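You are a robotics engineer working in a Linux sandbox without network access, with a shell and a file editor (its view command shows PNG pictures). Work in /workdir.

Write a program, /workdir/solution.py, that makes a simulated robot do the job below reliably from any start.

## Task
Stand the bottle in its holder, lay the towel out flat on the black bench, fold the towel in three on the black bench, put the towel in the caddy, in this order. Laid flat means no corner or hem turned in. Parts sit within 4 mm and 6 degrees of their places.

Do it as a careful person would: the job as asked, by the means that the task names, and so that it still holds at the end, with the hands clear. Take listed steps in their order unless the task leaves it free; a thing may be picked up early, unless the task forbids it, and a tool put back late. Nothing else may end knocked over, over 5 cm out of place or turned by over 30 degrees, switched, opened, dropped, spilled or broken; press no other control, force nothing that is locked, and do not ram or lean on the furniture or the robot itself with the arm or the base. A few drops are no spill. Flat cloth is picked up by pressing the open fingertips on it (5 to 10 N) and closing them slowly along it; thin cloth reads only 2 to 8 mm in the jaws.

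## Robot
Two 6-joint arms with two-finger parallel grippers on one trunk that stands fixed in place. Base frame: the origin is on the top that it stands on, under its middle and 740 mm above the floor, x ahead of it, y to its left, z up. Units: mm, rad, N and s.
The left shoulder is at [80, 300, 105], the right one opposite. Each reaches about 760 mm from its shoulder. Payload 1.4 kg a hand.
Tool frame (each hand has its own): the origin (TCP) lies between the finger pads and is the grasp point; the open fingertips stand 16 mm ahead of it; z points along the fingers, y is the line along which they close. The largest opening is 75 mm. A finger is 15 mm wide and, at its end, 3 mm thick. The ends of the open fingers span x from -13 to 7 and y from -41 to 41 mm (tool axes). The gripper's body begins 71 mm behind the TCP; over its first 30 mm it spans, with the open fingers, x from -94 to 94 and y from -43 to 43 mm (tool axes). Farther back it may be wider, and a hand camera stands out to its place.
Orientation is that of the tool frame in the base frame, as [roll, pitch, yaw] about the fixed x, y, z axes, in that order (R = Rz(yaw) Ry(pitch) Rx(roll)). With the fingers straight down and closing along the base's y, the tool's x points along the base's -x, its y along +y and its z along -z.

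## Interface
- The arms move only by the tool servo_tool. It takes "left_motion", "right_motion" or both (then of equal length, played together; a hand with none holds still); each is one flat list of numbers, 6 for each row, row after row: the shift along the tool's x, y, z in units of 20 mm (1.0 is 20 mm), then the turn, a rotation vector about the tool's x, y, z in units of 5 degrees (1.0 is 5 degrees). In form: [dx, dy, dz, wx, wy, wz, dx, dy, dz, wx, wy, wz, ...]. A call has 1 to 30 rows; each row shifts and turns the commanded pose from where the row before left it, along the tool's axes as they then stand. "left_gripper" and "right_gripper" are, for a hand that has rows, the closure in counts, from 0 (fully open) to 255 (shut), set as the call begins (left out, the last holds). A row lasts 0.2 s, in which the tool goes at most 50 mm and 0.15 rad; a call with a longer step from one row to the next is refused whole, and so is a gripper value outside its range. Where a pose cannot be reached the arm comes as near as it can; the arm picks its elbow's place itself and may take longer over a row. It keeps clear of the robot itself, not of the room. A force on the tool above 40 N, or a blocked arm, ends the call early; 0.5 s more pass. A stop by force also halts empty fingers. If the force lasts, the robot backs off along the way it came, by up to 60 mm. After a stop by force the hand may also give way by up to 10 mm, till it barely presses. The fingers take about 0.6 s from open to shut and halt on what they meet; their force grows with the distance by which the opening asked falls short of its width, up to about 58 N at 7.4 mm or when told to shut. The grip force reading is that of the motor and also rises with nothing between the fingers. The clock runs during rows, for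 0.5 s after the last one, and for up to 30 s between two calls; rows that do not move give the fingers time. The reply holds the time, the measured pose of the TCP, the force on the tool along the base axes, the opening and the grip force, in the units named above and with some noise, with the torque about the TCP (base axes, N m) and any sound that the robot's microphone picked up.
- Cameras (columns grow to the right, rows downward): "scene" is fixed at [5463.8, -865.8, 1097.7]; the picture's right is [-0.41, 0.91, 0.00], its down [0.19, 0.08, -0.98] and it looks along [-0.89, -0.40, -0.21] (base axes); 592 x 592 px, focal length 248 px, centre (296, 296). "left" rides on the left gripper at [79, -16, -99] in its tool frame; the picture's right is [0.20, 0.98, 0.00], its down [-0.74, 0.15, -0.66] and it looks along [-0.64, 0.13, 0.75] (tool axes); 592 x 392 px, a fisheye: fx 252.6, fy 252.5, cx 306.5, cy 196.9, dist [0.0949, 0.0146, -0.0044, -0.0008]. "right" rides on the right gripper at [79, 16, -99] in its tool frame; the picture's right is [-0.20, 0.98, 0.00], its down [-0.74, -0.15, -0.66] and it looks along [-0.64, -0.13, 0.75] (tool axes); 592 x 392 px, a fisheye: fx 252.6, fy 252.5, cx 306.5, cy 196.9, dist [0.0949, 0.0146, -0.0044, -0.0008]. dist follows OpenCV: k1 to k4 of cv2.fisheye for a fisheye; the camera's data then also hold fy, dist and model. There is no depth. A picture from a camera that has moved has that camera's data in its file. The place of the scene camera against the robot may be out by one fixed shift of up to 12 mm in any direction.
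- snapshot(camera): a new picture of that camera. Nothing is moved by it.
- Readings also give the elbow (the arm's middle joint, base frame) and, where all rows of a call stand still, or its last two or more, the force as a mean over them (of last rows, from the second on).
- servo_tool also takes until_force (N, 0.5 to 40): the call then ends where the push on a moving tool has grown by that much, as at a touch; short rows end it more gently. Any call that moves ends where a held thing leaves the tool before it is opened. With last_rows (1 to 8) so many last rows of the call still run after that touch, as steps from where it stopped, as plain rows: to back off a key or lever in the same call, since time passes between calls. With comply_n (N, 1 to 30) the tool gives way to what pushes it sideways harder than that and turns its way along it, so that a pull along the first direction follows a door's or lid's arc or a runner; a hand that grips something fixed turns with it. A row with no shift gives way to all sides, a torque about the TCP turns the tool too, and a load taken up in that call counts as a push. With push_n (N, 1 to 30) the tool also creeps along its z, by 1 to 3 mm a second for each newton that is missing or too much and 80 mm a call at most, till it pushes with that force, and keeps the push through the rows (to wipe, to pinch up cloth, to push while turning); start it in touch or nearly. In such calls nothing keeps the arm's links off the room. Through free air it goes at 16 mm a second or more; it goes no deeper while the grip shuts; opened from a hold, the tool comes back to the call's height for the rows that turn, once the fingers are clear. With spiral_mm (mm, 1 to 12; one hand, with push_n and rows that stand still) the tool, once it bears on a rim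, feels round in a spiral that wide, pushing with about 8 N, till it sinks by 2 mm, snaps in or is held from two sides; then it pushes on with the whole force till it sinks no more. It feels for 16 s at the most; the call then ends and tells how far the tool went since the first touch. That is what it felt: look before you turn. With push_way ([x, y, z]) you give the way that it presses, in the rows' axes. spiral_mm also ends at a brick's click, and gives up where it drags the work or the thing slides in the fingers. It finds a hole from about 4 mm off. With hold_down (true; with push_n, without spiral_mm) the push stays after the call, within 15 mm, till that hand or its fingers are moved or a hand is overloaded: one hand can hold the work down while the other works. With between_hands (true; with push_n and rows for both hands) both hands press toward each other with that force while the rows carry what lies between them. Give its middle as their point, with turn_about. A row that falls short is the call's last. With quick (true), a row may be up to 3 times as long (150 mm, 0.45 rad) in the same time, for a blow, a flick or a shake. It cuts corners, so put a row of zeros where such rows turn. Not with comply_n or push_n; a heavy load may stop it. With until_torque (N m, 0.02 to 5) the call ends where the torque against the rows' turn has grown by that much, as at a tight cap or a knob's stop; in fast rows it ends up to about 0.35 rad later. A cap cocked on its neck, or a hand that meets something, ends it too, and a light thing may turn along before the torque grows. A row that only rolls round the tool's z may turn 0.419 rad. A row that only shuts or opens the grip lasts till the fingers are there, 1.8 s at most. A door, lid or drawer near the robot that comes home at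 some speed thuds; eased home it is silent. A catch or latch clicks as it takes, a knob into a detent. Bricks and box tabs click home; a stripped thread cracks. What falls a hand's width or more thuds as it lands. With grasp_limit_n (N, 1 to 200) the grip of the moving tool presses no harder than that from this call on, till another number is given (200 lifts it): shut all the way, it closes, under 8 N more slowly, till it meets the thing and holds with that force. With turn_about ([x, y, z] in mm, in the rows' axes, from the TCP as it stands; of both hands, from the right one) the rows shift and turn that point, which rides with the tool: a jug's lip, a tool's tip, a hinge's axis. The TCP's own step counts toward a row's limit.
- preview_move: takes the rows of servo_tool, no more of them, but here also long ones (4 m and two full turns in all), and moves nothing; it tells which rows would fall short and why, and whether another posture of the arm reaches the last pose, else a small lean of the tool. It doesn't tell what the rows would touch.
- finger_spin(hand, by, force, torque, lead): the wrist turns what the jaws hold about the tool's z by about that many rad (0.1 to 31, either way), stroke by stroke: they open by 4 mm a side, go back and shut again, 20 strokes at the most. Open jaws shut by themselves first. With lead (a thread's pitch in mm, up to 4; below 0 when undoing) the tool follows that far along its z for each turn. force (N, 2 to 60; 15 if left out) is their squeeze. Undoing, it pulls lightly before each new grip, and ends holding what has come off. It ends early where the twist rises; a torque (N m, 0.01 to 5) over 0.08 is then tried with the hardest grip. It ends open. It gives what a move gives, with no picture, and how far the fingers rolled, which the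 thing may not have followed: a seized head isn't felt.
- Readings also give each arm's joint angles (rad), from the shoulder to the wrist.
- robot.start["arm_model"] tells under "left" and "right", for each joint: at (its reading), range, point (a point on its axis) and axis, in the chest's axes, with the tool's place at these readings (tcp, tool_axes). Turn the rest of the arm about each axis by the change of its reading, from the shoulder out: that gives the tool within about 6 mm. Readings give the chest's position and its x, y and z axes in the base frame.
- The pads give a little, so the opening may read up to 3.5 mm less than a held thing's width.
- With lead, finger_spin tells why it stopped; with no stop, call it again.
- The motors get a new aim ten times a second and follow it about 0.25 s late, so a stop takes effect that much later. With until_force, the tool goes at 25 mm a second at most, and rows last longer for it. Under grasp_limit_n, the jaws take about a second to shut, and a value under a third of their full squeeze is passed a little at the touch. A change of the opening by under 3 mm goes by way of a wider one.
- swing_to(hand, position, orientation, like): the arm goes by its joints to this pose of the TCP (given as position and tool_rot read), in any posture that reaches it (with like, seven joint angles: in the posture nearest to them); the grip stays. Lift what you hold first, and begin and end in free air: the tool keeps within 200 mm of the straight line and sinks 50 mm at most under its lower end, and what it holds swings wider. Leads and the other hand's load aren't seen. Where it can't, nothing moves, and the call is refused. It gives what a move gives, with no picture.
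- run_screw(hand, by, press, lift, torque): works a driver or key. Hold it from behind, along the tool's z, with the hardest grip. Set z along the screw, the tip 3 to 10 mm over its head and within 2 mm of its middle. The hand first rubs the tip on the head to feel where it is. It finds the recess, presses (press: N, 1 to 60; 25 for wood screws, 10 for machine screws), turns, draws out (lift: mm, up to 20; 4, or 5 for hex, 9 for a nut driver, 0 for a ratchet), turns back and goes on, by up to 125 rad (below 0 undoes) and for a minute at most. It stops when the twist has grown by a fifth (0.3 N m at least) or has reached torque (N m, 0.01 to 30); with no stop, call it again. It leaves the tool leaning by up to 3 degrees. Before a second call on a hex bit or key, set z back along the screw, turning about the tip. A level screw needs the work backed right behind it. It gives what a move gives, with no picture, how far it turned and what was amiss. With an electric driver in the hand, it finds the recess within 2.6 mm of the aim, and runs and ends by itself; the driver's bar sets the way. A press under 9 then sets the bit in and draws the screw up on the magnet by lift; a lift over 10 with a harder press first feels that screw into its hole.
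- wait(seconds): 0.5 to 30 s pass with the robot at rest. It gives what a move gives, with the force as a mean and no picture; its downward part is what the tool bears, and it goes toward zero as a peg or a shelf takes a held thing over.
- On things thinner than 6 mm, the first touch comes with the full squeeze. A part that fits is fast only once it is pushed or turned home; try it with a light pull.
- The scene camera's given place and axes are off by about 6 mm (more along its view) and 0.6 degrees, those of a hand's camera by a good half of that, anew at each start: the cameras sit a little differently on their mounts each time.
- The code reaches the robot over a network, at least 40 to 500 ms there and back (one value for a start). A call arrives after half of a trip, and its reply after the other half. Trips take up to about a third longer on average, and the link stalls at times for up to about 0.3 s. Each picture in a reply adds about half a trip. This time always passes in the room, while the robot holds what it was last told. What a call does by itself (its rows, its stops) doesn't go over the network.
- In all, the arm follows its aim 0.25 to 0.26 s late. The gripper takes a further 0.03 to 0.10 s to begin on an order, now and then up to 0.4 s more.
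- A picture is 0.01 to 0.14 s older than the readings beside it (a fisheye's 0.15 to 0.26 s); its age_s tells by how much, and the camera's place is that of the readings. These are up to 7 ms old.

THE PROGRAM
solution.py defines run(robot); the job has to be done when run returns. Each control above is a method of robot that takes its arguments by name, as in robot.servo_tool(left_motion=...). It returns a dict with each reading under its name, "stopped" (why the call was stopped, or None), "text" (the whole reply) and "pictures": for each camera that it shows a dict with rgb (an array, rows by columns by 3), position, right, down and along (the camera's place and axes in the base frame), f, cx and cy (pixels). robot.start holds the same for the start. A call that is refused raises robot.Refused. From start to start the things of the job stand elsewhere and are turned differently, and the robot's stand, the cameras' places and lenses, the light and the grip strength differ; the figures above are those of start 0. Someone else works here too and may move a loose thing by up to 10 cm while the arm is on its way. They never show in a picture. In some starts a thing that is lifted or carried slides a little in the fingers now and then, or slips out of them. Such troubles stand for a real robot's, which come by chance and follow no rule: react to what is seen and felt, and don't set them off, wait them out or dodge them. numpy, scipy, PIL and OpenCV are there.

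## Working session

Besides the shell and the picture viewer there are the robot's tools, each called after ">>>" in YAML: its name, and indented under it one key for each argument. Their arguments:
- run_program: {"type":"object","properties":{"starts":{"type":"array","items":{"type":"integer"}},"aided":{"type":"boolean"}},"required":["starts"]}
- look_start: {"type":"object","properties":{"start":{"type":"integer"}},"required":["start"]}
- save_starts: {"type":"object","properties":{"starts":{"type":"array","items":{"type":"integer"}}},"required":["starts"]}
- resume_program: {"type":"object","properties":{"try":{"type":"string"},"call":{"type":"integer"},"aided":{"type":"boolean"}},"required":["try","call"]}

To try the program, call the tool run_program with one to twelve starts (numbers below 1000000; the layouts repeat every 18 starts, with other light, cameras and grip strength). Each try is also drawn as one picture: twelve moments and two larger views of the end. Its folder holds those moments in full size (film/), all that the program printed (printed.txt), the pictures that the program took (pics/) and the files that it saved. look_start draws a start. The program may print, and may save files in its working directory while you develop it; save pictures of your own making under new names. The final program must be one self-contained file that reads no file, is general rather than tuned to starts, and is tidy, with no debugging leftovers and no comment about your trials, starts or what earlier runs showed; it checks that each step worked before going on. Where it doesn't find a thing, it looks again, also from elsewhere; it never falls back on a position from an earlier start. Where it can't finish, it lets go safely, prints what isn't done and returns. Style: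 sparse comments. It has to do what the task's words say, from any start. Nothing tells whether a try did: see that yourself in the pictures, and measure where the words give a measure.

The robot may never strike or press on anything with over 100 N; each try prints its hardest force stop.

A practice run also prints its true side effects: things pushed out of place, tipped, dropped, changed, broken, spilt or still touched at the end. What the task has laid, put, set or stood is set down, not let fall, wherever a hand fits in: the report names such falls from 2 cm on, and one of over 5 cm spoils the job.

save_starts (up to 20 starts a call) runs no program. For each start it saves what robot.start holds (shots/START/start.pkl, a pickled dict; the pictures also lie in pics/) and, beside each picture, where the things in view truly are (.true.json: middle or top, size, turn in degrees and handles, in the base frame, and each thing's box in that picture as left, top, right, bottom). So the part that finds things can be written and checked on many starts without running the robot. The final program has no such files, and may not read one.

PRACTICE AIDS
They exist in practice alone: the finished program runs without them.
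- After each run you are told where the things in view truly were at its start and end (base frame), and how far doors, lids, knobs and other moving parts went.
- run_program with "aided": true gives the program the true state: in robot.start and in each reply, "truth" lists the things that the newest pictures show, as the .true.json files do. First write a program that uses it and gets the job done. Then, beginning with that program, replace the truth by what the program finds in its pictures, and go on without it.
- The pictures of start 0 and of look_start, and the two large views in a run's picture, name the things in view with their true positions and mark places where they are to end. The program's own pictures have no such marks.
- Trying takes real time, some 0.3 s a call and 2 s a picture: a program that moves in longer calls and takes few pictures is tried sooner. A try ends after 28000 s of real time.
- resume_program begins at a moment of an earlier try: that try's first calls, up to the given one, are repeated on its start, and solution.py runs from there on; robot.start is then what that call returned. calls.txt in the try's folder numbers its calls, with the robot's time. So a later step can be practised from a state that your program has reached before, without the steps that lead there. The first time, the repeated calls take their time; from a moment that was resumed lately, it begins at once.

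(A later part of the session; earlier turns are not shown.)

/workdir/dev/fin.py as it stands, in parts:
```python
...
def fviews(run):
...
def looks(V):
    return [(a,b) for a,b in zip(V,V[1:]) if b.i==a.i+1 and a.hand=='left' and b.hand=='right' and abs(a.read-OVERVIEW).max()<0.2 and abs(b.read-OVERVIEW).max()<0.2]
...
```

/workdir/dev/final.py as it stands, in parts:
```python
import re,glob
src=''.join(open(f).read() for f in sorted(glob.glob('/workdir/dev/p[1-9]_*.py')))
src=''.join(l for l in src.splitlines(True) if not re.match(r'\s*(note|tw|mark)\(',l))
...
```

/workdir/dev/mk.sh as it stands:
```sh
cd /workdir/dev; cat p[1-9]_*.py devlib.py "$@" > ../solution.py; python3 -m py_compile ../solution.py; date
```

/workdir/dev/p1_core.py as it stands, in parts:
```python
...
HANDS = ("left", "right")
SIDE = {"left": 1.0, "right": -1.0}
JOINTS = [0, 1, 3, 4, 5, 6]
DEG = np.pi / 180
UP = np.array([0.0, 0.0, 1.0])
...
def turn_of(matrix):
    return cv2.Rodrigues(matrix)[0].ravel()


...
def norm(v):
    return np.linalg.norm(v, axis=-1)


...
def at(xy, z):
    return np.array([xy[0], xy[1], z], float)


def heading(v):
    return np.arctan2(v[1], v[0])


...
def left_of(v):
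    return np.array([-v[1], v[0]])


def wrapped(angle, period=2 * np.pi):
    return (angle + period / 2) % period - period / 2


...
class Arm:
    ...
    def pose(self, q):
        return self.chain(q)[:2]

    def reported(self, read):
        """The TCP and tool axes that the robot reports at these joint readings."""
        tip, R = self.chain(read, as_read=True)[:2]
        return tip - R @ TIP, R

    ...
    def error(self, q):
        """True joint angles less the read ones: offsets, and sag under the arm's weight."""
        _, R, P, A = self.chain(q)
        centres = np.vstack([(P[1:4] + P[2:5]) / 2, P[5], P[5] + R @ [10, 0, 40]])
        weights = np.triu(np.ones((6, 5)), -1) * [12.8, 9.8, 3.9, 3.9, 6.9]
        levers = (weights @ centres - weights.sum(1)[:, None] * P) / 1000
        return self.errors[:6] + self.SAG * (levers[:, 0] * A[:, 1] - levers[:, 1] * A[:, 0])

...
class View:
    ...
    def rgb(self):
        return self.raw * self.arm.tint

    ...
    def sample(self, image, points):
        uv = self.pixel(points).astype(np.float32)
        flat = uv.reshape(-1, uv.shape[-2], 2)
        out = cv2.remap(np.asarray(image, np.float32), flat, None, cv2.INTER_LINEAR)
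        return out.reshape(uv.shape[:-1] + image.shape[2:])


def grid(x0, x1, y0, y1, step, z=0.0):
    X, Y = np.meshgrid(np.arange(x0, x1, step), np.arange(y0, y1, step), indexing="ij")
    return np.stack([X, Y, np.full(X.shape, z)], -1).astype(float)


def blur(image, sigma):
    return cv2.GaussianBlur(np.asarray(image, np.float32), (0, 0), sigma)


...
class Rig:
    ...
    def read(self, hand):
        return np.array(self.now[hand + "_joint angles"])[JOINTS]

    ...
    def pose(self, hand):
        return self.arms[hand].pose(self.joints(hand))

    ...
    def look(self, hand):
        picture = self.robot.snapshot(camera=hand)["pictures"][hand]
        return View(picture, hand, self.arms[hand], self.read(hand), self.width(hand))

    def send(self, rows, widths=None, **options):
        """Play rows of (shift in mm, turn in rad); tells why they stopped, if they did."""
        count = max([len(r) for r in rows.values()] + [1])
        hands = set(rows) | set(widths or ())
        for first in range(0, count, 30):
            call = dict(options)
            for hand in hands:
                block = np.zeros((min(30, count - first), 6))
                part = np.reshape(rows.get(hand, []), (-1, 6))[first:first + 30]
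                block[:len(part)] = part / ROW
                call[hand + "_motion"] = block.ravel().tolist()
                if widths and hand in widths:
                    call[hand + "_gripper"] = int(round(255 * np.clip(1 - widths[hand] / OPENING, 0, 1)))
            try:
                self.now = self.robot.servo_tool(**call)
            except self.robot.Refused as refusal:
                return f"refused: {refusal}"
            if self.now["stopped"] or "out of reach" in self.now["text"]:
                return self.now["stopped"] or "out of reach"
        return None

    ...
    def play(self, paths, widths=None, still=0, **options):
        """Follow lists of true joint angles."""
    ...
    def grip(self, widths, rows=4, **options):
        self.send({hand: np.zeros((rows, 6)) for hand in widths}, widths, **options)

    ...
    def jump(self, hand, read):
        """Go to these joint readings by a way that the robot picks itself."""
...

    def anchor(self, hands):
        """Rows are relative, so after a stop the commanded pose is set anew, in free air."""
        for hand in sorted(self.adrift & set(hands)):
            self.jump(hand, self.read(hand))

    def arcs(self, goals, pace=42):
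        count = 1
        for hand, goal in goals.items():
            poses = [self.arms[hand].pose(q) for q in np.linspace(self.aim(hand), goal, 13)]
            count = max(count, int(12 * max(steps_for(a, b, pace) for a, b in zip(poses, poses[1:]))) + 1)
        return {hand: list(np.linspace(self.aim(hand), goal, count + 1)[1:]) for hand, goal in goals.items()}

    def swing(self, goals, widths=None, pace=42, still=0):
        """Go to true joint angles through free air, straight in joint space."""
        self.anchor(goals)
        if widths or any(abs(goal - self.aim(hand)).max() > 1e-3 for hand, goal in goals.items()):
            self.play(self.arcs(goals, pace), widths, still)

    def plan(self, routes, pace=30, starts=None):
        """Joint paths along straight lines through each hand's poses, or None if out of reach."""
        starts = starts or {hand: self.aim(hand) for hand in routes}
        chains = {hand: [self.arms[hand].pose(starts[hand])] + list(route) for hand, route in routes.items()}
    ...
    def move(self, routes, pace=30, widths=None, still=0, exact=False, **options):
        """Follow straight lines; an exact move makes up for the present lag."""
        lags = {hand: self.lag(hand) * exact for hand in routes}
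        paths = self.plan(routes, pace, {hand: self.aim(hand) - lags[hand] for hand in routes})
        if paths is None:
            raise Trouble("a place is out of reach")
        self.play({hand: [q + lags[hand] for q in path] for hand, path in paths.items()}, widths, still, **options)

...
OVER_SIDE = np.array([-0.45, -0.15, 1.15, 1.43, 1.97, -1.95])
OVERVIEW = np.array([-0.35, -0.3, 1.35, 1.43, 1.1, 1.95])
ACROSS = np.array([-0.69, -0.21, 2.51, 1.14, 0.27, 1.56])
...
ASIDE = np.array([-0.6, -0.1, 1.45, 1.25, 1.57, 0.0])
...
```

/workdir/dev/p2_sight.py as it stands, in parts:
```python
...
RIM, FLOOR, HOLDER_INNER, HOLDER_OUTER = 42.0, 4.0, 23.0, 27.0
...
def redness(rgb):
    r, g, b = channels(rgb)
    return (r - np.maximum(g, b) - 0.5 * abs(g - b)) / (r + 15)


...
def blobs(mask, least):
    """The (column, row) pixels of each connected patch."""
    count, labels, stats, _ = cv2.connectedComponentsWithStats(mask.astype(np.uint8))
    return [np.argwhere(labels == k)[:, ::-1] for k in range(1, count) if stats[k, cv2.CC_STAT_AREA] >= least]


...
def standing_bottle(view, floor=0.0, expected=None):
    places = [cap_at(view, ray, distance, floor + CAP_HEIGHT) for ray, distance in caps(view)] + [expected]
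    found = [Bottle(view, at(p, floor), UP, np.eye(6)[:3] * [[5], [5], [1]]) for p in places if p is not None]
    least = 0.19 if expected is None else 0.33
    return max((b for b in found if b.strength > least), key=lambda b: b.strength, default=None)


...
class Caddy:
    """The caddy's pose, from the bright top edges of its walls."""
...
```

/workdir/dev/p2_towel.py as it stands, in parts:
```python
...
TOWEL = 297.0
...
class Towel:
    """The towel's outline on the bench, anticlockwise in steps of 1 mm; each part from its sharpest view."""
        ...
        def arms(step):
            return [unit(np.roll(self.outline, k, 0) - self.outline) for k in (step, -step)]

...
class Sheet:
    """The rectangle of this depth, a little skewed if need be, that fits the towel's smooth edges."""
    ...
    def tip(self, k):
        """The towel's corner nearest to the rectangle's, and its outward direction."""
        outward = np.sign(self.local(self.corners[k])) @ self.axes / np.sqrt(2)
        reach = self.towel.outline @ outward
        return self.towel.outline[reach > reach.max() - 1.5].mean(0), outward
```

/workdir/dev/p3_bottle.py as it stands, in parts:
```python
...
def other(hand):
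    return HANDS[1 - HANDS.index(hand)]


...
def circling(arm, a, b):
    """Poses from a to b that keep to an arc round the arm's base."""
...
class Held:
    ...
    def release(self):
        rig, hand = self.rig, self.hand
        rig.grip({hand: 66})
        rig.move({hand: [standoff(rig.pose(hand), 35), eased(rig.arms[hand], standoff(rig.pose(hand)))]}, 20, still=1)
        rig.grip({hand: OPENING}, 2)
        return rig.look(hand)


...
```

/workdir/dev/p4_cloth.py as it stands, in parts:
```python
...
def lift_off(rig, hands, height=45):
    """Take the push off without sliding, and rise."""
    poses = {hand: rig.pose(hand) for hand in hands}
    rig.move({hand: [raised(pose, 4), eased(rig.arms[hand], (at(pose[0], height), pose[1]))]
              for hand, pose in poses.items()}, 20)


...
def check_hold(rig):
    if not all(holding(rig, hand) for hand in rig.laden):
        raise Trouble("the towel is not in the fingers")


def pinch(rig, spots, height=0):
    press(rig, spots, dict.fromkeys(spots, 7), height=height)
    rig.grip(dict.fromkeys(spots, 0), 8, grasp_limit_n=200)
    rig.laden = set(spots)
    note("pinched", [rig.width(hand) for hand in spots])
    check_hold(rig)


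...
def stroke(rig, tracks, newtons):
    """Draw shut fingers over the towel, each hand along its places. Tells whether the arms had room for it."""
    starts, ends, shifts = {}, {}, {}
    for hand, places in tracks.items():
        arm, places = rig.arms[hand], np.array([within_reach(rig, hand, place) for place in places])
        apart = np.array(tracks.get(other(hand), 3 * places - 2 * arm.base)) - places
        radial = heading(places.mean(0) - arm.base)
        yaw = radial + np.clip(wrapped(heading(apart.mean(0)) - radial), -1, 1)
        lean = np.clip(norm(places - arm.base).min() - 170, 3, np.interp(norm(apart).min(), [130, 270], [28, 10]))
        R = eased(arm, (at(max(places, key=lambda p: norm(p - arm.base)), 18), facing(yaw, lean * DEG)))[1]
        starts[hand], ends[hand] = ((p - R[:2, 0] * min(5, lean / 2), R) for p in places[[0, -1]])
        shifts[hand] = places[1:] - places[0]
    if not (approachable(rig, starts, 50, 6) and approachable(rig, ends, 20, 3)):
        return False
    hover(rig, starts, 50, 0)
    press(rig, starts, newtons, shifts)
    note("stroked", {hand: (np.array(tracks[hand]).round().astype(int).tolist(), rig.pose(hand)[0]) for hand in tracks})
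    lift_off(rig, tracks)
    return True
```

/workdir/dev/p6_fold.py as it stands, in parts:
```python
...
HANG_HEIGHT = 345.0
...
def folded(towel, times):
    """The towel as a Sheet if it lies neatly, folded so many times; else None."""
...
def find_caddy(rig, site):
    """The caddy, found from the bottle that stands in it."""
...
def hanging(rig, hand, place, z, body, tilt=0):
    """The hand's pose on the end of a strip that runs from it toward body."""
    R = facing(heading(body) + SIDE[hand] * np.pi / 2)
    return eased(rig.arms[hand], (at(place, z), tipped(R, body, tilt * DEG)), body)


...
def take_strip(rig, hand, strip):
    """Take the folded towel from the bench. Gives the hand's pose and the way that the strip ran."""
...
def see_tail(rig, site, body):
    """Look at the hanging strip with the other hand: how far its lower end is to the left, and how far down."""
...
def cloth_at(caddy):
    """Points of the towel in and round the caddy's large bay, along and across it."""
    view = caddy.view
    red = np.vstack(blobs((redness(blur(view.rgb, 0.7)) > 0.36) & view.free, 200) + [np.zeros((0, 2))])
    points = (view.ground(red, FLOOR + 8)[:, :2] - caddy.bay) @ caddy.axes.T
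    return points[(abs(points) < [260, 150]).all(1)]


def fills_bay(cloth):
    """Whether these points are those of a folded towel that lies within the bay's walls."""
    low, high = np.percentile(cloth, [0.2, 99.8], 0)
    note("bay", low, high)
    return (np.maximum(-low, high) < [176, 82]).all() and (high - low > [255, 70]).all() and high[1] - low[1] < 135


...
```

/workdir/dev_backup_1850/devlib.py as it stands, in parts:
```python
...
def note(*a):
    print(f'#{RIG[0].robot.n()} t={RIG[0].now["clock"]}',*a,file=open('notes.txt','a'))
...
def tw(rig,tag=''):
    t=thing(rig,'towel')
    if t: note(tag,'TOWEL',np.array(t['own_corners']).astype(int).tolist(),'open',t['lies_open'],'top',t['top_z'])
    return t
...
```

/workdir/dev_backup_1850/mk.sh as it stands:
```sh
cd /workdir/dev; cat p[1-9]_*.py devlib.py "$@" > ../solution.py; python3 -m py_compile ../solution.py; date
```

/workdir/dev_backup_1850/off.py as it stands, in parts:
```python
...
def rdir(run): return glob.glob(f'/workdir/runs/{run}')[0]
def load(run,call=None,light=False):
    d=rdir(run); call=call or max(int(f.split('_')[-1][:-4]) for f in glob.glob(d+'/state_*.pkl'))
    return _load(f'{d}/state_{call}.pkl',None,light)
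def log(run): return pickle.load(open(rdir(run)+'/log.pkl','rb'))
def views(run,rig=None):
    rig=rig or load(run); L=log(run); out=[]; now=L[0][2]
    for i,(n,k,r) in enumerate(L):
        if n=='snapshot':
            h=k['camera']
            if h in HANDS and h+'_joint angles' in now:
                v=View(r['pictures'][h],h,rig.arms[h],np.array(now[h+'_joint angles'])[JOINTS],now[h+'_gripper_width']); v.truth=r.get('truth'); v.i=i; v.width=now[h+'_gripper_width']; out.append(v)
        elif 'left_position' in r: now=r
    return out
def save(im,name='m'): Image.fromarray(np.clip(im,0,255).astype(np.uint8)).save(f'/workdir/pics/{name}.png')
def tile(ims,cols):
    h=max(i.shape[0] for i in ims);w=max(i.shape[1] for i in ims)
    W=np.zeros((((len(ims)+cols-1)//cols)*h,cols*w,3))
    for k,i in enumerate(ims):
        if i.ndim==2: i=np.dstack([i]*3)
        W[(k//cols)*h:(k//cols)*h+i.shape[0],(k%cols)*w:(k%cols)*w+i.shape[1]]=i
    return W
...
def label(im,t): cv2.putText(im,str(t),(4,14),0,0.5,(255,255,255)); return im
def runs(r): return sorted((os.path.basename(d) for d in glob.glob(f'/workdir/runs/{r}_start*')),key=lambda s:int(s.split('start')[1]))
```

```bash
cd /workdir/dev; cat > q.py <<'E'
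from off import *
import re,collections
allv=[]
for run in runs('071')+runs('06[0-9]')+runs('05[0-9]'):
    try: L=log(run); rig=load(run,light=True)
    except Exception: continue
    if len(L)<60: continue
    prev={h:0 for h in HANDS}
    for i,(n,k,r) in enumerate(L[:-1]):
        if n=='servo_tool' and L[i+1][0]=='snapshot':
            for h in HANDS:
                a=rig.arms[h]; rd=np.array(r[h+'_joint angles'])[JOINTS]; s=r['_sent'][h]
                (p,R),(p2,R2)=a.reported(rd),a.reported(s)
                ang=norm(turn_of(R@R2.T))/DEG
                if a.pose(rd+a.error(rd))[0][2]>45 and not r['stopped']:
                    allv.append((ang,norm(p-p2),abs(rd-s).max()/DEG))
                    bad=ang>2.8 or norm(p-p2)>16
                    if bad and not prev[h]: print(run,i,h,round(ang,1),round(norm(p-p2)),(rd-s)/DEG)
                    prev[h]=bad
print(len(allv)); print(np.percentile(allv,[50,90,99,99.9],0))
E
python3 q.py 2>&1 | tail -40
cat > q2.py <<'E'
from fin import *
for run in runs('075'):
    V=fviews(run); O=[v for v in V if abs(v.read-OVERVIEW).max()<0.45 and v.tip[2]>300]
    for h in HANDS:
        R=np.array([v.read for v in O if v.hand==h and v.i>30]); d=abs(R-np.median(R,0)).max(1)/DEG
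        print(run[-3:],h,[(v.i,round(x)) for v,x in zip([v for v in O if v.hand==h and v.i>30],d) if x>2.5])
E
python3 q2.py
```

```text
054_start1 174 right 2.7 20 [-7.5 -1.5  4.7 -0.5 -6.8 -5.2]
054_start1 210 right 3.4 21 [-4.9 -0.7  4.8 -3.3 -5.4 -2.4]
2912
[[ 0.6  3.4  0.7]
 [ 1.   6.   1.3]
 [ 1.7  9.1  2.9]
 [ 3.4 20.2  5.6]]
100 left []
100 right []
101 left [(114, 21)]
101 right []
102 left []
102 right []
103 left []
103 right []
104 left []
104 right []
105 left []
105 right []
106 left []
106 right []
107 left []
107 right []
108 left []
108 right []
109 left []
109 right []
110 left [(64, 5), (89, 4), (96, 5), (109, 14), (129, 4), (141, 15), (161, 5), (172, 15), (191, 4), (203, 16), (221, 4), (233, 15), (251, 4), (262, 15), (281, 4), (291, 15), (310, 3), (320, 16), (339, 3), (349, 16), (367, 3), (378, 16), (396, 4), (406, 16), (424, 4), (435, 16), (453, 4), (463, 16), (481, 5), (491, 17), (509, 5), (520, 17), (537, 5), (548, 17), (565, 6), (576, 17), (593, 6), (604, 17), (621, 6), (632, 17), (649, 7), (659, 17), (677, 7), (681, 26), (687, 18), (705, 7), (709, 26), (715, 17), (734, 7), (738, 26), (744, 18), (761, 8), (766, 26), (772, 18), (789, 8), (793, 25), (799, 18), (817, 8), (821, 26), (827, 18), (845, 8), (849, 25), (855, 19), (872, 9), (876, 25), (882, 19), (900, 9), (904, 25), (910, 18), (927, 10), (932, 24), (938, 19), (966, 5), (987, 5), (999, 4), (1008, 5), (1034, 5), (1060, 5), (1081, 5), (1090, 5), (1099, 5), (1122, 5), (1142, 5), (1152, 5), (1163, 5), (1188, 4), (1209, 5)]
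110 right [(65, 5), (90, 5), (98, 5), (113, 18), (130, 5), (144, 18), (162, 5), (175, 19), (192, 4), (206, 18), (222, 4), (236, 18), (252, 4), (265, 19), (282, 4), (295, 18), (311, 4), (324, 18), (340, 3), (352, 18), (368, 3), (381, 18), (410, 18), (425, 3), (438, 18), (466, 17), (482, 3), (495, 17), (523, 17), (551, 17), (579, 17), (594, 3), (607, 17), (622, 3), (635, 17), (650, 3), (663, 17), (678, 3), (690, 17), (706, 3), (718, 17), (735, 4), (747, 17), (762, 3), (775, 16), (790, 3), (803, 17), (818, 4), (830, 17), (846, 3), (858, 17), (873, 3), (886, 17), (901, 3), (913, 16), (928, 3), (941, 16), (967, 5), (988, 5), (1000, 5), (1009, 5), (1035, 5), (1061, 5), (1082, 5), (1091, 4), (1100, 5), (1123, 4), (1143, 4), (1153, 5), (1164, 5), (1189, 4), (1210, 4)]
111 left []
111 right []
```

```bash
cd /workdir/dev; cat > q.py <<'E'
from fin import *
import ast
def stats(v):
    b=standing_bottle(v,FLOOR); c=Caddy(v,b.foot[:2])
    G=grid(-200,200,-110,110,1.0)[...,:2]; P=np.dstack([c.bay+G@c.axes,np.full(G.shape[:2],FLOOR+8)])
    m=redness(v.sample(blur(v.rgb,0.7),P))>0.36
    cn=max(cv2.findContours(m.astype(np.uint8),cv2.RETR_EXTERNAL,cv2.CHAIN_APPROX_NONE)[0],key=cv2.contourArea)
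    (cx,cy),(a,b),ang=cv2.minAreaRect(cn); A=cv2.contourArea(cn); L,W=max(a,b),min(a,b)
    box=cv2.boxPoints(((cx,cy),(a,b),ang)); gaps=sorted(-cv2.pointPolygonTest(cn,tuple(map(float,p)),True) for p in box)
    return f'L{L:.0f} W{W:.0f} fill{A/L/W:.2f} meanW{A/L:.0f} gaps{np.round(gaps)}'
for run in runs('071')+runs('06[0-9]'):
    try: txt=open(rdir(run)+'/notes.txt').read()
    except: continue
    if 'MARK bay' not in txt: continue
    tw_=[]
    for m in re.finditer(r' aim TOWEL (\[.*\]) open',txt):
        C=np.array(ast.literal_eval(m[1])); lo=C[np.argsort(C[:,2])[:2]]; d=lo[1]-lo[0]
        tw_.append((int(wrapped(heading(d)-np.pi/2,np.pi)/DEG),int(norm(d[:2])),lo[:,2].tolist()))
    V=views(run,load(run,light=True)); v=[v for v in V if abs(v.read-OVER_SIDE)[1:].max()<0.1][-1]
    print(run,stats(v),tw_)
for run in runs('075'):
    if '105' in run: continue
    V=fviews(run); print(run,stats([v for v in V if abs(v.read-OVER_SIDE)[1:].max()<0.15][-1]))
E
python3 q.py
```

```text
071_start6 L292 W105 fill0.90 meanW95 gaps[12. 12. 14. 16.] [(-5, 64, [47, 74])]
071_start7 L294 W99 fill0.88 meanW87 gaps[ 3.  6. 11. 18.] [(-14, 77, [52, 53])]
071_start8 L306 W102 fill0.86 meanW88 gaps[14. 17. 18. 23.] [(-20, 72, [44, 48])]
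071_start10 L293 W105 fill0.93 meanW98 gaps[ 8.  8.  9. 11.] [(-7, 88, [41, 43])]
071_start11 L301 W113 fill0.90 meanW101 gaps[ 8.  9. 13. 16.] [(-49, 70, [69, 72])]
071_start13 L293 W104 fill0.92 meanW96 gaps[ 6.  9. 18. 20.] [(5, 68, [46, 61])]
071_start14 L293 W101 fill0.91 meanW92 gaps[ 4.  8.  8. 12.] [(-2, 85, [55, 72])]
071_start15 L303 W101 fill0.91 meanW93 gaps[ 4.  4. 16. 22.] [(-4, 73, [67, 70])]
071_start18 L294 W98 fill0.88 meanW86 gaps[11. 11. 11. 26.] [(1, 76, [59, 73])]
071_start20 L301 W96 fill0.95 meanW91 gaps[4. 5. 7. 8.] [(21, 78, [62, 63])]
071_start21 L296 W107 fill0.90 meanW96 gaps[ 8. 10. 10. 11.] [(19, 70, [55, 62])]
071_start22 L298 W114 fill0.91 meanW104 gaps[ 9. 11. 11. 13.] [(-36, 96, [60, 83])]
068_start12 L285 W92 fill0.85 meanW78 gaps[ 2.  6. 20. 21.] [(4, 79, [36, 47])]
069_start12 L317 W88 fill0.81 meanW71 gaps[ 9. 22. 24. 31.] [(5, 68, [33, 36])]
075_start100 L302 W114 fill0.88 meanW100 gaps[ 9. 12. 13. 19.]
075_start101 L286 W110 fill0.81 meanW90 gaps[ 5. 10. 31. 46.]
075_start102 L303 W107 fill0.87 meanW93 gaps[ 4. 10. 17. 24.]
075_start103 L303 W100 fill0.93 meanW93 gaps[ 4.  6.  9. 10.]
075_start104 L288 W117 fill0.86 meanW100 gaps[10. 16. 22. 33.]
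075_start106 L293 W131 fill0.86 meanW112 gaps[12. 21. 21. 22.]
075_start107 L309 W103 fill0.88 meanW91 gaps[11. 16. 17. 20.]
075_start108 L297 W103 fill0.93 meanW96 gaps[ 5.  8. 10. 11.]
075_start109 L303 W101 fill0.93 meanW94 gaps[ 1.  8. 11. 15.]
075_start110 L307 W117 fill0.88 meanW103 gaps[ 5.  6. 20. 22.]
075_start111 L298 W105 fill0.91 meanW96 gaps[ 5.  7. 11. 11.]
```

```bash
cd /workdir/dev; cat > q.py <<'E'
from fin import *
for run in runs('075'):
    V=fviews(run)
    for k,v in enumerate(V):
        if k>12 and abs(v.read-ACROSS).max()<0.15:
            main=other(v.hand); c=V[k-1]; o=[o for o in looks(V) if o[1].i<v.i][-1]; T=Towel(o); S=Sheet(T,T.area*TOWEL)
            body=-SIDE[main]*S.axes[1]; place=S.centre-body*(TOWEL/2-12); tip=at(place+body*115,341)
            plane=grid(-180,181,0,170,2.0)[...,:2]
            points = at(tip[:2] + body * 12, 0) + plane @ np.array([at(left_of(body), 0), UP])
            patches = blobs(redness(v.sample(v.rgb, points)) > 0.33, 300)
            across, z = plane[tuple(max(patches, key=len).T[::-1])].T
            tail = across[z < z.min() + 70]
            print(run,v.i,tail.min(),tail.max(),'w',np.ptp(tail),'len',341-z.min(), 'eye',v.eye)
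E
python3 q.py
```

```text
075_start100 299 -56.0 10.0 w 66.0 len 311.0 eye [ 283.7 -354.5  265.1]
075_start100 482 -64.0 40.0 w 104.0 len 295.0 eye [ 285.1 -353.7  265.2]
075_start101 412 -60.0 10.0 w 70.0 len 293.0 eye [ 282.2 -357.2  266.8]
075_start102 267 0.0 102.0 w 102.0 len 291.0 eye [ 285.4 -356.5  269.8]
075_start103 216 -22.0 58.0 w 80.0 len 301.0 eye [ 282.2 -360.3  269.2]
075_start104 227 -64.0 4.0 w 68.0 len 297.0 eye [ 278.  -359.8  266.9]
075_start106 222 -96.0 12.0 w 108.0 len 291.0 eye [ 284.2 -360.4  267.7]
075_start107 301 2.0 84.0 w 82.0 len 297.0 eye [ 288.8 -358.9  272.3]
075_start108 197 -18.0 76.0 w 94.0 len 273.0 eye [ 283.6 -366.   271.7]
075_start109 281 8.0 80.0 w 72.0 len 297.0 eye [ 282.7 -353.8  267.9]
075_start110 1223 -48.0 32.0 w 80.0 len 297.0 eye [278.  358.1 271.5]
075_start111 275 -36.0 54.0 w 90.0 len 293.0 eye [ 284.1 -356.3  272. ]
```

```bash
cd /workdir/dev
cat > ed.py <<'E'
import glob
files={f:open(f).read() for f in glob.glob('/workdir/dev/p[1-9]_*.py')}
def rep(a,b):
    hits=[f for f in files if a in files[f]]
    assert len(hits)==1 and files[hits[0]].count(a)==1,(len(hits),a)
    files[hits[0]]=files[hits[0]].replace(a,b)
def done():
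    for f,s in files.items(): open(f,'w').write(s)
E
python3 - <<'E'
from ed import *
rep('''            self.play(self.arcs(goals, pace), widths, still)
''','''            self.play(self.arcs(goals, pace), widths, still)
        for hand in filter(self.astray, goals):
            note("astray", hand, (self.read(hand) - self.sent[hand]) / DEG)
            self.jump(hand, self.sent[hand])
''')
rep('''    def anchor(self, hands):''','''    def astray(self, hand):
        """Whether the hand is farther from its aim than friction and load explain."""
        (a, Ra), (b, Rb) = map(self.arms[hand].reported, (self.read(hand), self.sent[hand]))
        return norm(a - b) > 18 or norm(turn_of(Ra.T @ Rb)) > 3 * DEG

    def anchor(self, hands):''')
rep('''    lift_off(rig, tracks)
    return True''','''    lift_off(rig, tracks, 30)
    rig.grip(dict.fromkeys(tracks, 30), 2)  # cloth can wedge itself between shut fingers
    lift_off(rig, tracks, 90)
    return True''')
done()
E
cat > t15.py <<'E'
TILT=8; TWIST=45; RIM_PATH=True
def lift_strip(rig, hand, place, body, floor=0):
    pinch(rig, {hand: (place, hanging(rig, hand, place, 0, body, TILT)[1])}, floor + 1)
    route = [hanging(rig, hand, place + body * ahead, z, body, tilt) for ahead, z, tilt in ((0, 30, TILT), (35, 120, 20), (85, 240, 42), (115, HANG_HEIGHT, 52))]
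    rig.move({hand: route}, 24, still=2)
    check_hold(rig)
    return route[-1]
def lay_in(rig, site, caddy, pose, skew, length):
    hand, body = site.main, caddy.axes[0]
    path = ((205, HANG_HEIGHT, 52), (200, 290, 52), (130, 283, 50), (70, 235, 42), (0, 165, 30), (-60, 100, 18), (-110, 45, 8), (-136, 16, 0))
    route = [hanging(rig, hand, caddy.bay + body * ahead - left_of(body) * skew * min(1, z / length), z, body, tilt) for ahead, z, tilt in path]
    rig.swing({site.helper: ASIDE})
    rig.move({hand: circling(rig.arms[hand], pose, route[0])}, 24, still=5)
    for p in route[1:]:
        rig.move({hand: [p]}, 15, still=1); rig.look(hand); note(rig.pose(hand)[0]); tw(rig,'way')
    release(rig, 22)
    lift_off(rig, [hand], 130)
def go(rig):
    site=rig.site; site.towel=Towel(site.views); strip=folded(site.towel,2)
    caddy=find_caddy(rig,site)
    pose, body = take_strip(rig, site.main, strip)
    lay_in(rig, site, caddy, pose, *see_tail(rig, site, body))
    note(fills_bay(cloth_at(find_caddy(rig,site)))); tw(rig,'end')
E
sh mk.sh t15.py; cat pin.py
```

```text
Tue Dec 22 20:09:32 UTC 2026
from off import *
ims=[]
for run in [r for a in sys.argv[1:] for r in runs(a)]:
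    print(run,*[l.split(' ',2)[2] for l in open(rdir(run)+'/notes.txt') if 'pinched' in l or 'up' in l],sep='  ',end='')
    ims+=[label(cv2.resize((v.rgb[70:230,210:410]*1.4).clip(0,255).astype(np.uint8),None,fx=2,fy=2),f'{run} {v.hand} {v.width}') for v in views(run) if v.width<20]
save(tile(ims,4))
```

>>> resume_program:
  try: "071_start7"
  call: 176
  aided: true

```text
start 7: the program ran to its end; ended at 409 s after 32 calls; force stops 0; side effects: none; picture: runs/077_start7/film.png
truly, at the start (base frame, mm): towel middle [239.0, -34.0, 13.0], its own corners [[261.0, -75.0, 6.0], [328.0, -27.0, 1.0], [154.0, 84.0, 3.0], [114.0, -118.0, 1.0]], 34% lying open; black bench top [75.0, 250.0, 0.0], turned 90.0 degrees; caddy top [215.0, 550.0, 4.0], turned 90.0 degrees; caddy middle [215.0, 580.0, 21.0], turned 90.0 degrees
truly, at the end (base frame, mm): lens cleaner bottle middle [254.0, 658.0, 57.0], turned 163.0 degrees; towel middle [212.0, 541.0, 9.0], its own corners [[348.0, 479.0, 16.0], [69.0, 520.0, 25.0], [76.0, 584.0, 21.0], [357.0, 576.0, 14.0]], 36% lying open; black bench top [75.0, 250.0, 0.0], turned 90.0 degrees; caddy top [215.0, 549.0, 4.0], turned 90.0 degrees; caddy middle [215.0, 580.0, 21.0], turned 90.0 degrees
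```

```bash
cd /workdir/dev; cat ../runs/077_start7/notes.txt; cat > way.py <<'E'
from off import *
ims=[]
for run in [r for a in sys.argv[1:] for r in runs(a)]:
    ims+=[label(np.ascontiguousarray((v.rgb[20:300,170:592]*1.3).clip(0,255).astype(np.uint8)),f'{run} {v.i} {v.width}') for v in views(run)[-8:-1]]
    v=views(run)[-1]; ims.append((v.rgb[20:300,20:442]*1.3))
save(tile(ims,4))
E
python3 way.py 077
```

```text
from 071_start7 176 caddy
#176 t=341.0 folded 2 90 2.3
#178 t=345.2 caddy [212.6 549.8] 0.0 0.096
#180 t=349.8 end -12.840330879439161 (np.float64(-43.264577726534164), np.float64(50.58553456844574))
#183 t=356.5 pinched [2.9]
#186 t=367.2 tail -26.0 50.0 44.0 [280.9  22.6 339.7]
#191 t=382.4 [414.7 540.9 285.8]
#191 t=382.4 way TOWEL [[428, 474, 27], [409, 504, 300], [414, 563, 288], [474, 529, 13]] open 0.07 top 301.0
#193 t=384.7 [344.4 543.2 280. ]
#193 t=384.7 way TOWEL [[410, 477, 26], [338, 506, 292], [343, 566, 282], [432, 554, 12]] open 0.1 top 294.0
#195 t=387.2 [284.  545.4 233.4]
#195 t=387.2 way TOWEL [[429, 482, 16], [277, 508, 244], [284, 567, 236], [430, 569, 10]] open 0.18 top 250.0
#197 t=389.8 [214.1 546.  165.4]
#197 t=389.8 way TOWEL [[424, 481, 8], [206, 509, 173], [216, 568, 167], [422, 576, 12]] open 0.27 top 183.0
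#199 t=392.3 [157.1 549.2 104.1]
#199 t=392.3 way TOWEL [[376, 476, 18], [154, 510, 112], [158, 581, 99], [382, 571, 16]] open 0.29 top 122.0
#201 t=394.6 [105.7 553.1  46.9]
#201 t=394.6 way TOWEL [[368, 475, 16], [111, 516, 60], [113, 587, 46], [378, 571, 14]] open 0.33 top 67.0
#203 t=396.5 [ 80.1 552.6  18.2]
#203 t=396.5 way TOWEL [[348, 478, 16], [83, 518, 34], [84, 582, 23], [357, 575, 15]] open 0.34 top 39.0
#208 t=408.1 caddy [211.6 550.2] 0.0 0.096
#208 t=408.1 bay [-156.4  -67.1] [143.9  43.1]
#208 t=408.1 True
#208 t=408.1 end TOWEL [[348, 479, 16], [69, 520, 25], [76, 584, 21], [357, 576, 14]] open 0.36 top 26.0
#208 t=408.1 MARK end
#208 t=408.1 real time in calls 201
```

View /workdir/pics/m.png

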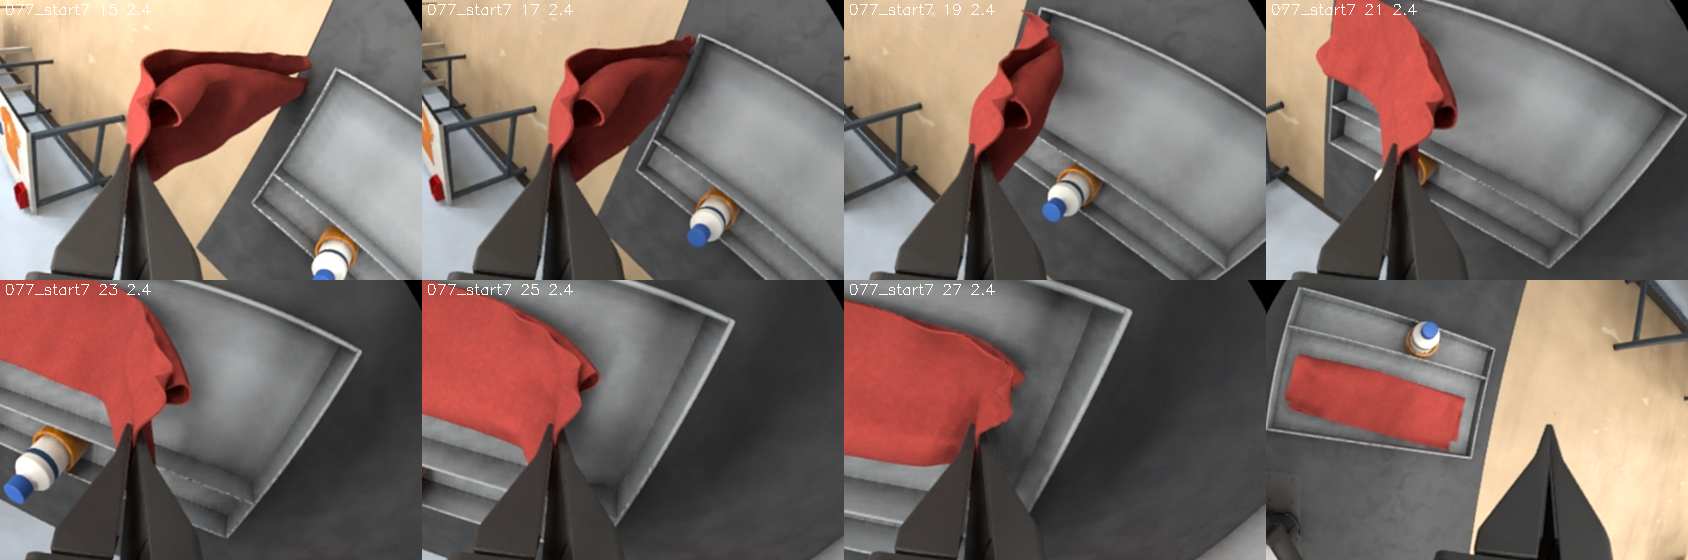

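```bash
cd /workdir/dev; cat > q.py <<'E'
from off import *
import re,ast
for run in runs('071'):
    txt=open(rdir(run)+'/notes.txt').read()
    t=re.findall(r'tail (\S+) (\S+) (\S+) \[(.*)\]',txt)[-1]; lo,hi=float(t[0]),float(t[1]); tip=np.array(t[3].split(),float)
    C=lambda tag: np.array(ast.literal_eval(re.findall(r' %s TOWEL (\[.*\]) open'%tag,txt)[-1]))
    a=C('aim'); a=a[np.argsort(a[:,2])]; l=C('lifted'); l=l[np.argsort(l[:,2])]
    aim=np.array(re.findall(r'aim \[.*\] \[(.*)\]',txt)[-1].split(),float); sg=np.sign(aim[1])
    bay=[np.array(x.split(),float) for x in re.findall(r' bay \[(.*)\] \[(.*)\]',txt)[-1]]
    print(run[4:],'seen',lo*sg,hi*sg,'skew',(lo+hi)/2*sg,'| bench tail',np.sort(l[:2,0]-tip[0]).round(),'top',np.sort(l[2:,0]-tip[0]).round(),'| caddy tail',np.sort(sg*(a[:2,1]-aim[1])).round(),'top',np.sort(sg*(a[2:,1]-aim[1])).round(),'ahead',(a[:2,0]-aim[0]).round(),'| laid',sg*(bay[0][1]+bay[1][1])/2)
E
python3 q.py
```

```text
start6 seen -74.0 12.0 skew -31.0 | bench tail [-88. -24.] top [-35.  -0.] | caddy tail [-65.  -1.] top [-17.  20.] ahead [12.  6.] | laid 19.75
start7 seen -40.0 48.0 skew 4.0 | bench tail [-32.  42.] top [-8. 24.] | caddy tail [-43.  32.] top [-6. 22.] ahead [26. 46.] | laid 5.5
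start8 seen 8.0 96.0 skew 52.0 | bench tail [10. 71.] top [-31.  28.] | caddy tail [24. 92.] top [-19.  40.] ahead [18. 44.] | laid 19.25
start10 seen -36.0 64.0 skew 14.0 | bench tail [-31.  57.] top [-30.  27.] | caddy tail [-31.  57.] top [-25.  34.] ahead [16.  4.] | laid 12.25
start11 seen -64.0 18.0 skew -23.0 | bench tail [-48.   4.] top [-18.  30.] | caddy tail [-68. -22.] top [-32.   8.] ahead [75. 21.] | laid 3.75
start13 seen -44.0 44.0 skew 0.0 | bench tail [-32.  32.] top [-22.  40.] | caddy tail [-48.  20.] top [-33.  28.] ahead [37. 43.] | laid 6.800000000000001
start14 seen -86.0 24.0 skew -31.0 | bench tail [-74.   6.] top [-8. 35.] | caddy tail [-72.  14.] top [-2. 42.] ahead [32. 29.] | laid 6.75
start15 seen -20.0 88.0 skew 34.0 | bench tail [21. 85.] top [-6. 41.] | caddy tail [-4. 70.] top [-18.  38.] ahead [26. 20.] | laid 9.95
start18 seen -80.0 22.0 skew -29.0 | bench tail [-74.   1.] top [-22.  16.] | caddy tail [-77.  -1.] top [-11.  19.] ahead [28. 30.] | laid -10.149999999999999
start20 seen 60.0 -28.0 skew 16.0 | bench tail [-35.  38.] top [-14.  32.] | caddy tail [-51.  22.] top [-16.  22.] ahead [75. 46.] | laid 12.899999999999999
start21 seen -26.0 76.0 skew 25.0 | bench tail [-14.  49.] top [-40.  19.] | caddy tail [-5. 61.] top [-25.  33.] ahead [ 8. 32.] | laid -1.0999999999999979
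start22 seen -52.0 34.0 skew -9.0 | bench tail [-56.   1.] top [-12.  26.] | caddy tail [-60.  18.] top [-10.  27.] ahead [52. -4.] | laid 11.150000000000002
```

```bash
cd /workdir/dev; cat > q.py <<'E'
from off import *
import re,ast
for run in runs('071')+runs('06[0-9]'):
    try: txt=open(rdir(run)+'/notes.txt').read()
    except: continue
    act=None; out=[]
    for l in txt.split('\n'):
        if ' ACT ' in l: act=l.split(' ACT ')[1].split()[:2]; act=act[0]+(act[1] if act[0]=='fold' else '')
        if 'pinched' in l: out.append(f"{act}{l.split('pinched ')[1]}")
    if out: print(run[:3],run[9:],*out)
E
python3 q.py | cut -c1-260
```

```text
071 6 open[2.2, 1.8] fold1[2.4, 2.1] fold2[2.5, 2.2] stow[3.7]
071 7 open[2.3, 1.5] fold1[1.8, 2.7] fold2[1.6, 2.1] stow[9.6] open[2.3, 3.5] open[2.7, 2.1] again[2.7, 2.5] again[2.3, 2.3] again[2.3, 2.2] again[2.1, 1.9] fold1[2.0, 2.3] fold2[2.4, 2.1] stow[8.2]
071 8 open[2.4, 1.7] again[2.0, 1.9] fold1[2.3, 3.3] fold2[2.1, 2.5] stow[3.0]
071 10 open[10.3, 2.3] again[2.1, 2.6] fold1[1.6, 1.7] fold2[2.2, 1.9] stow[4.6]
071 11 open[2.6, 2.1] again[2.2, 1.8] fold1[1.7, 1.8] fold2[2.0, 2.0] stow[3.2]
071 13 open[2.4, 1.8] again[2.1, 1.9] fold1[7.8, 2.3] fold2[2.2, 2.4] stow[3.5]
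071 14 open[2.3, 1.4] again[1.8, 1.8] fold1[2.4, 1.9] fold2[2.5, 2.3] stow[3.6]
071 15 open[2.3, 2.3] again[1.4, 1.8] fold1[2.4, 1.8] fold2[2.0, 1.8] stow[3.6]
071 18 open[2.5, 1.7] again[1.9, 2.2] fold1[2.7, 2.0] fold2[2.5, 2.0] stow[5.6]
071 20 open[1.8, 2.7] fold1[1.7, 2.3] fold2[2.1, 2.1] stow[4.5]
071 21 open[2.7, 1.7] again[1.5, 2.5] fold1[3.3, 1.9] fold2[1.8, 1.8] stow[5.2]
071 22 open[2.3, 2.1] again[2.5, 1.9] fold1[1.4, 2.2] open[2.2, 2.1] fold1[1.8, 2.2] fold2[2.1, 2.2] stow[2.9]
065 0 fold1[1.8, 1.7] fold2[2.3, 1.7]
064 0 fold1[1.7, 2.0] fold2[2.3, 1.7]
066 2 fold1[2.0, 2.1] fold2[2.1, 1.7]
060 2 None[2.0, 2.2]
061 2 None[1.6, 2.1]
062 2 None[1.6, 2.1]
063 2 fold1[2.0, 2.4] fold2[2.4, 2.1]
068 12 stow[6.5]
069 12 stow[7.4] back[0.0] back[0.0] back[0.1]
```

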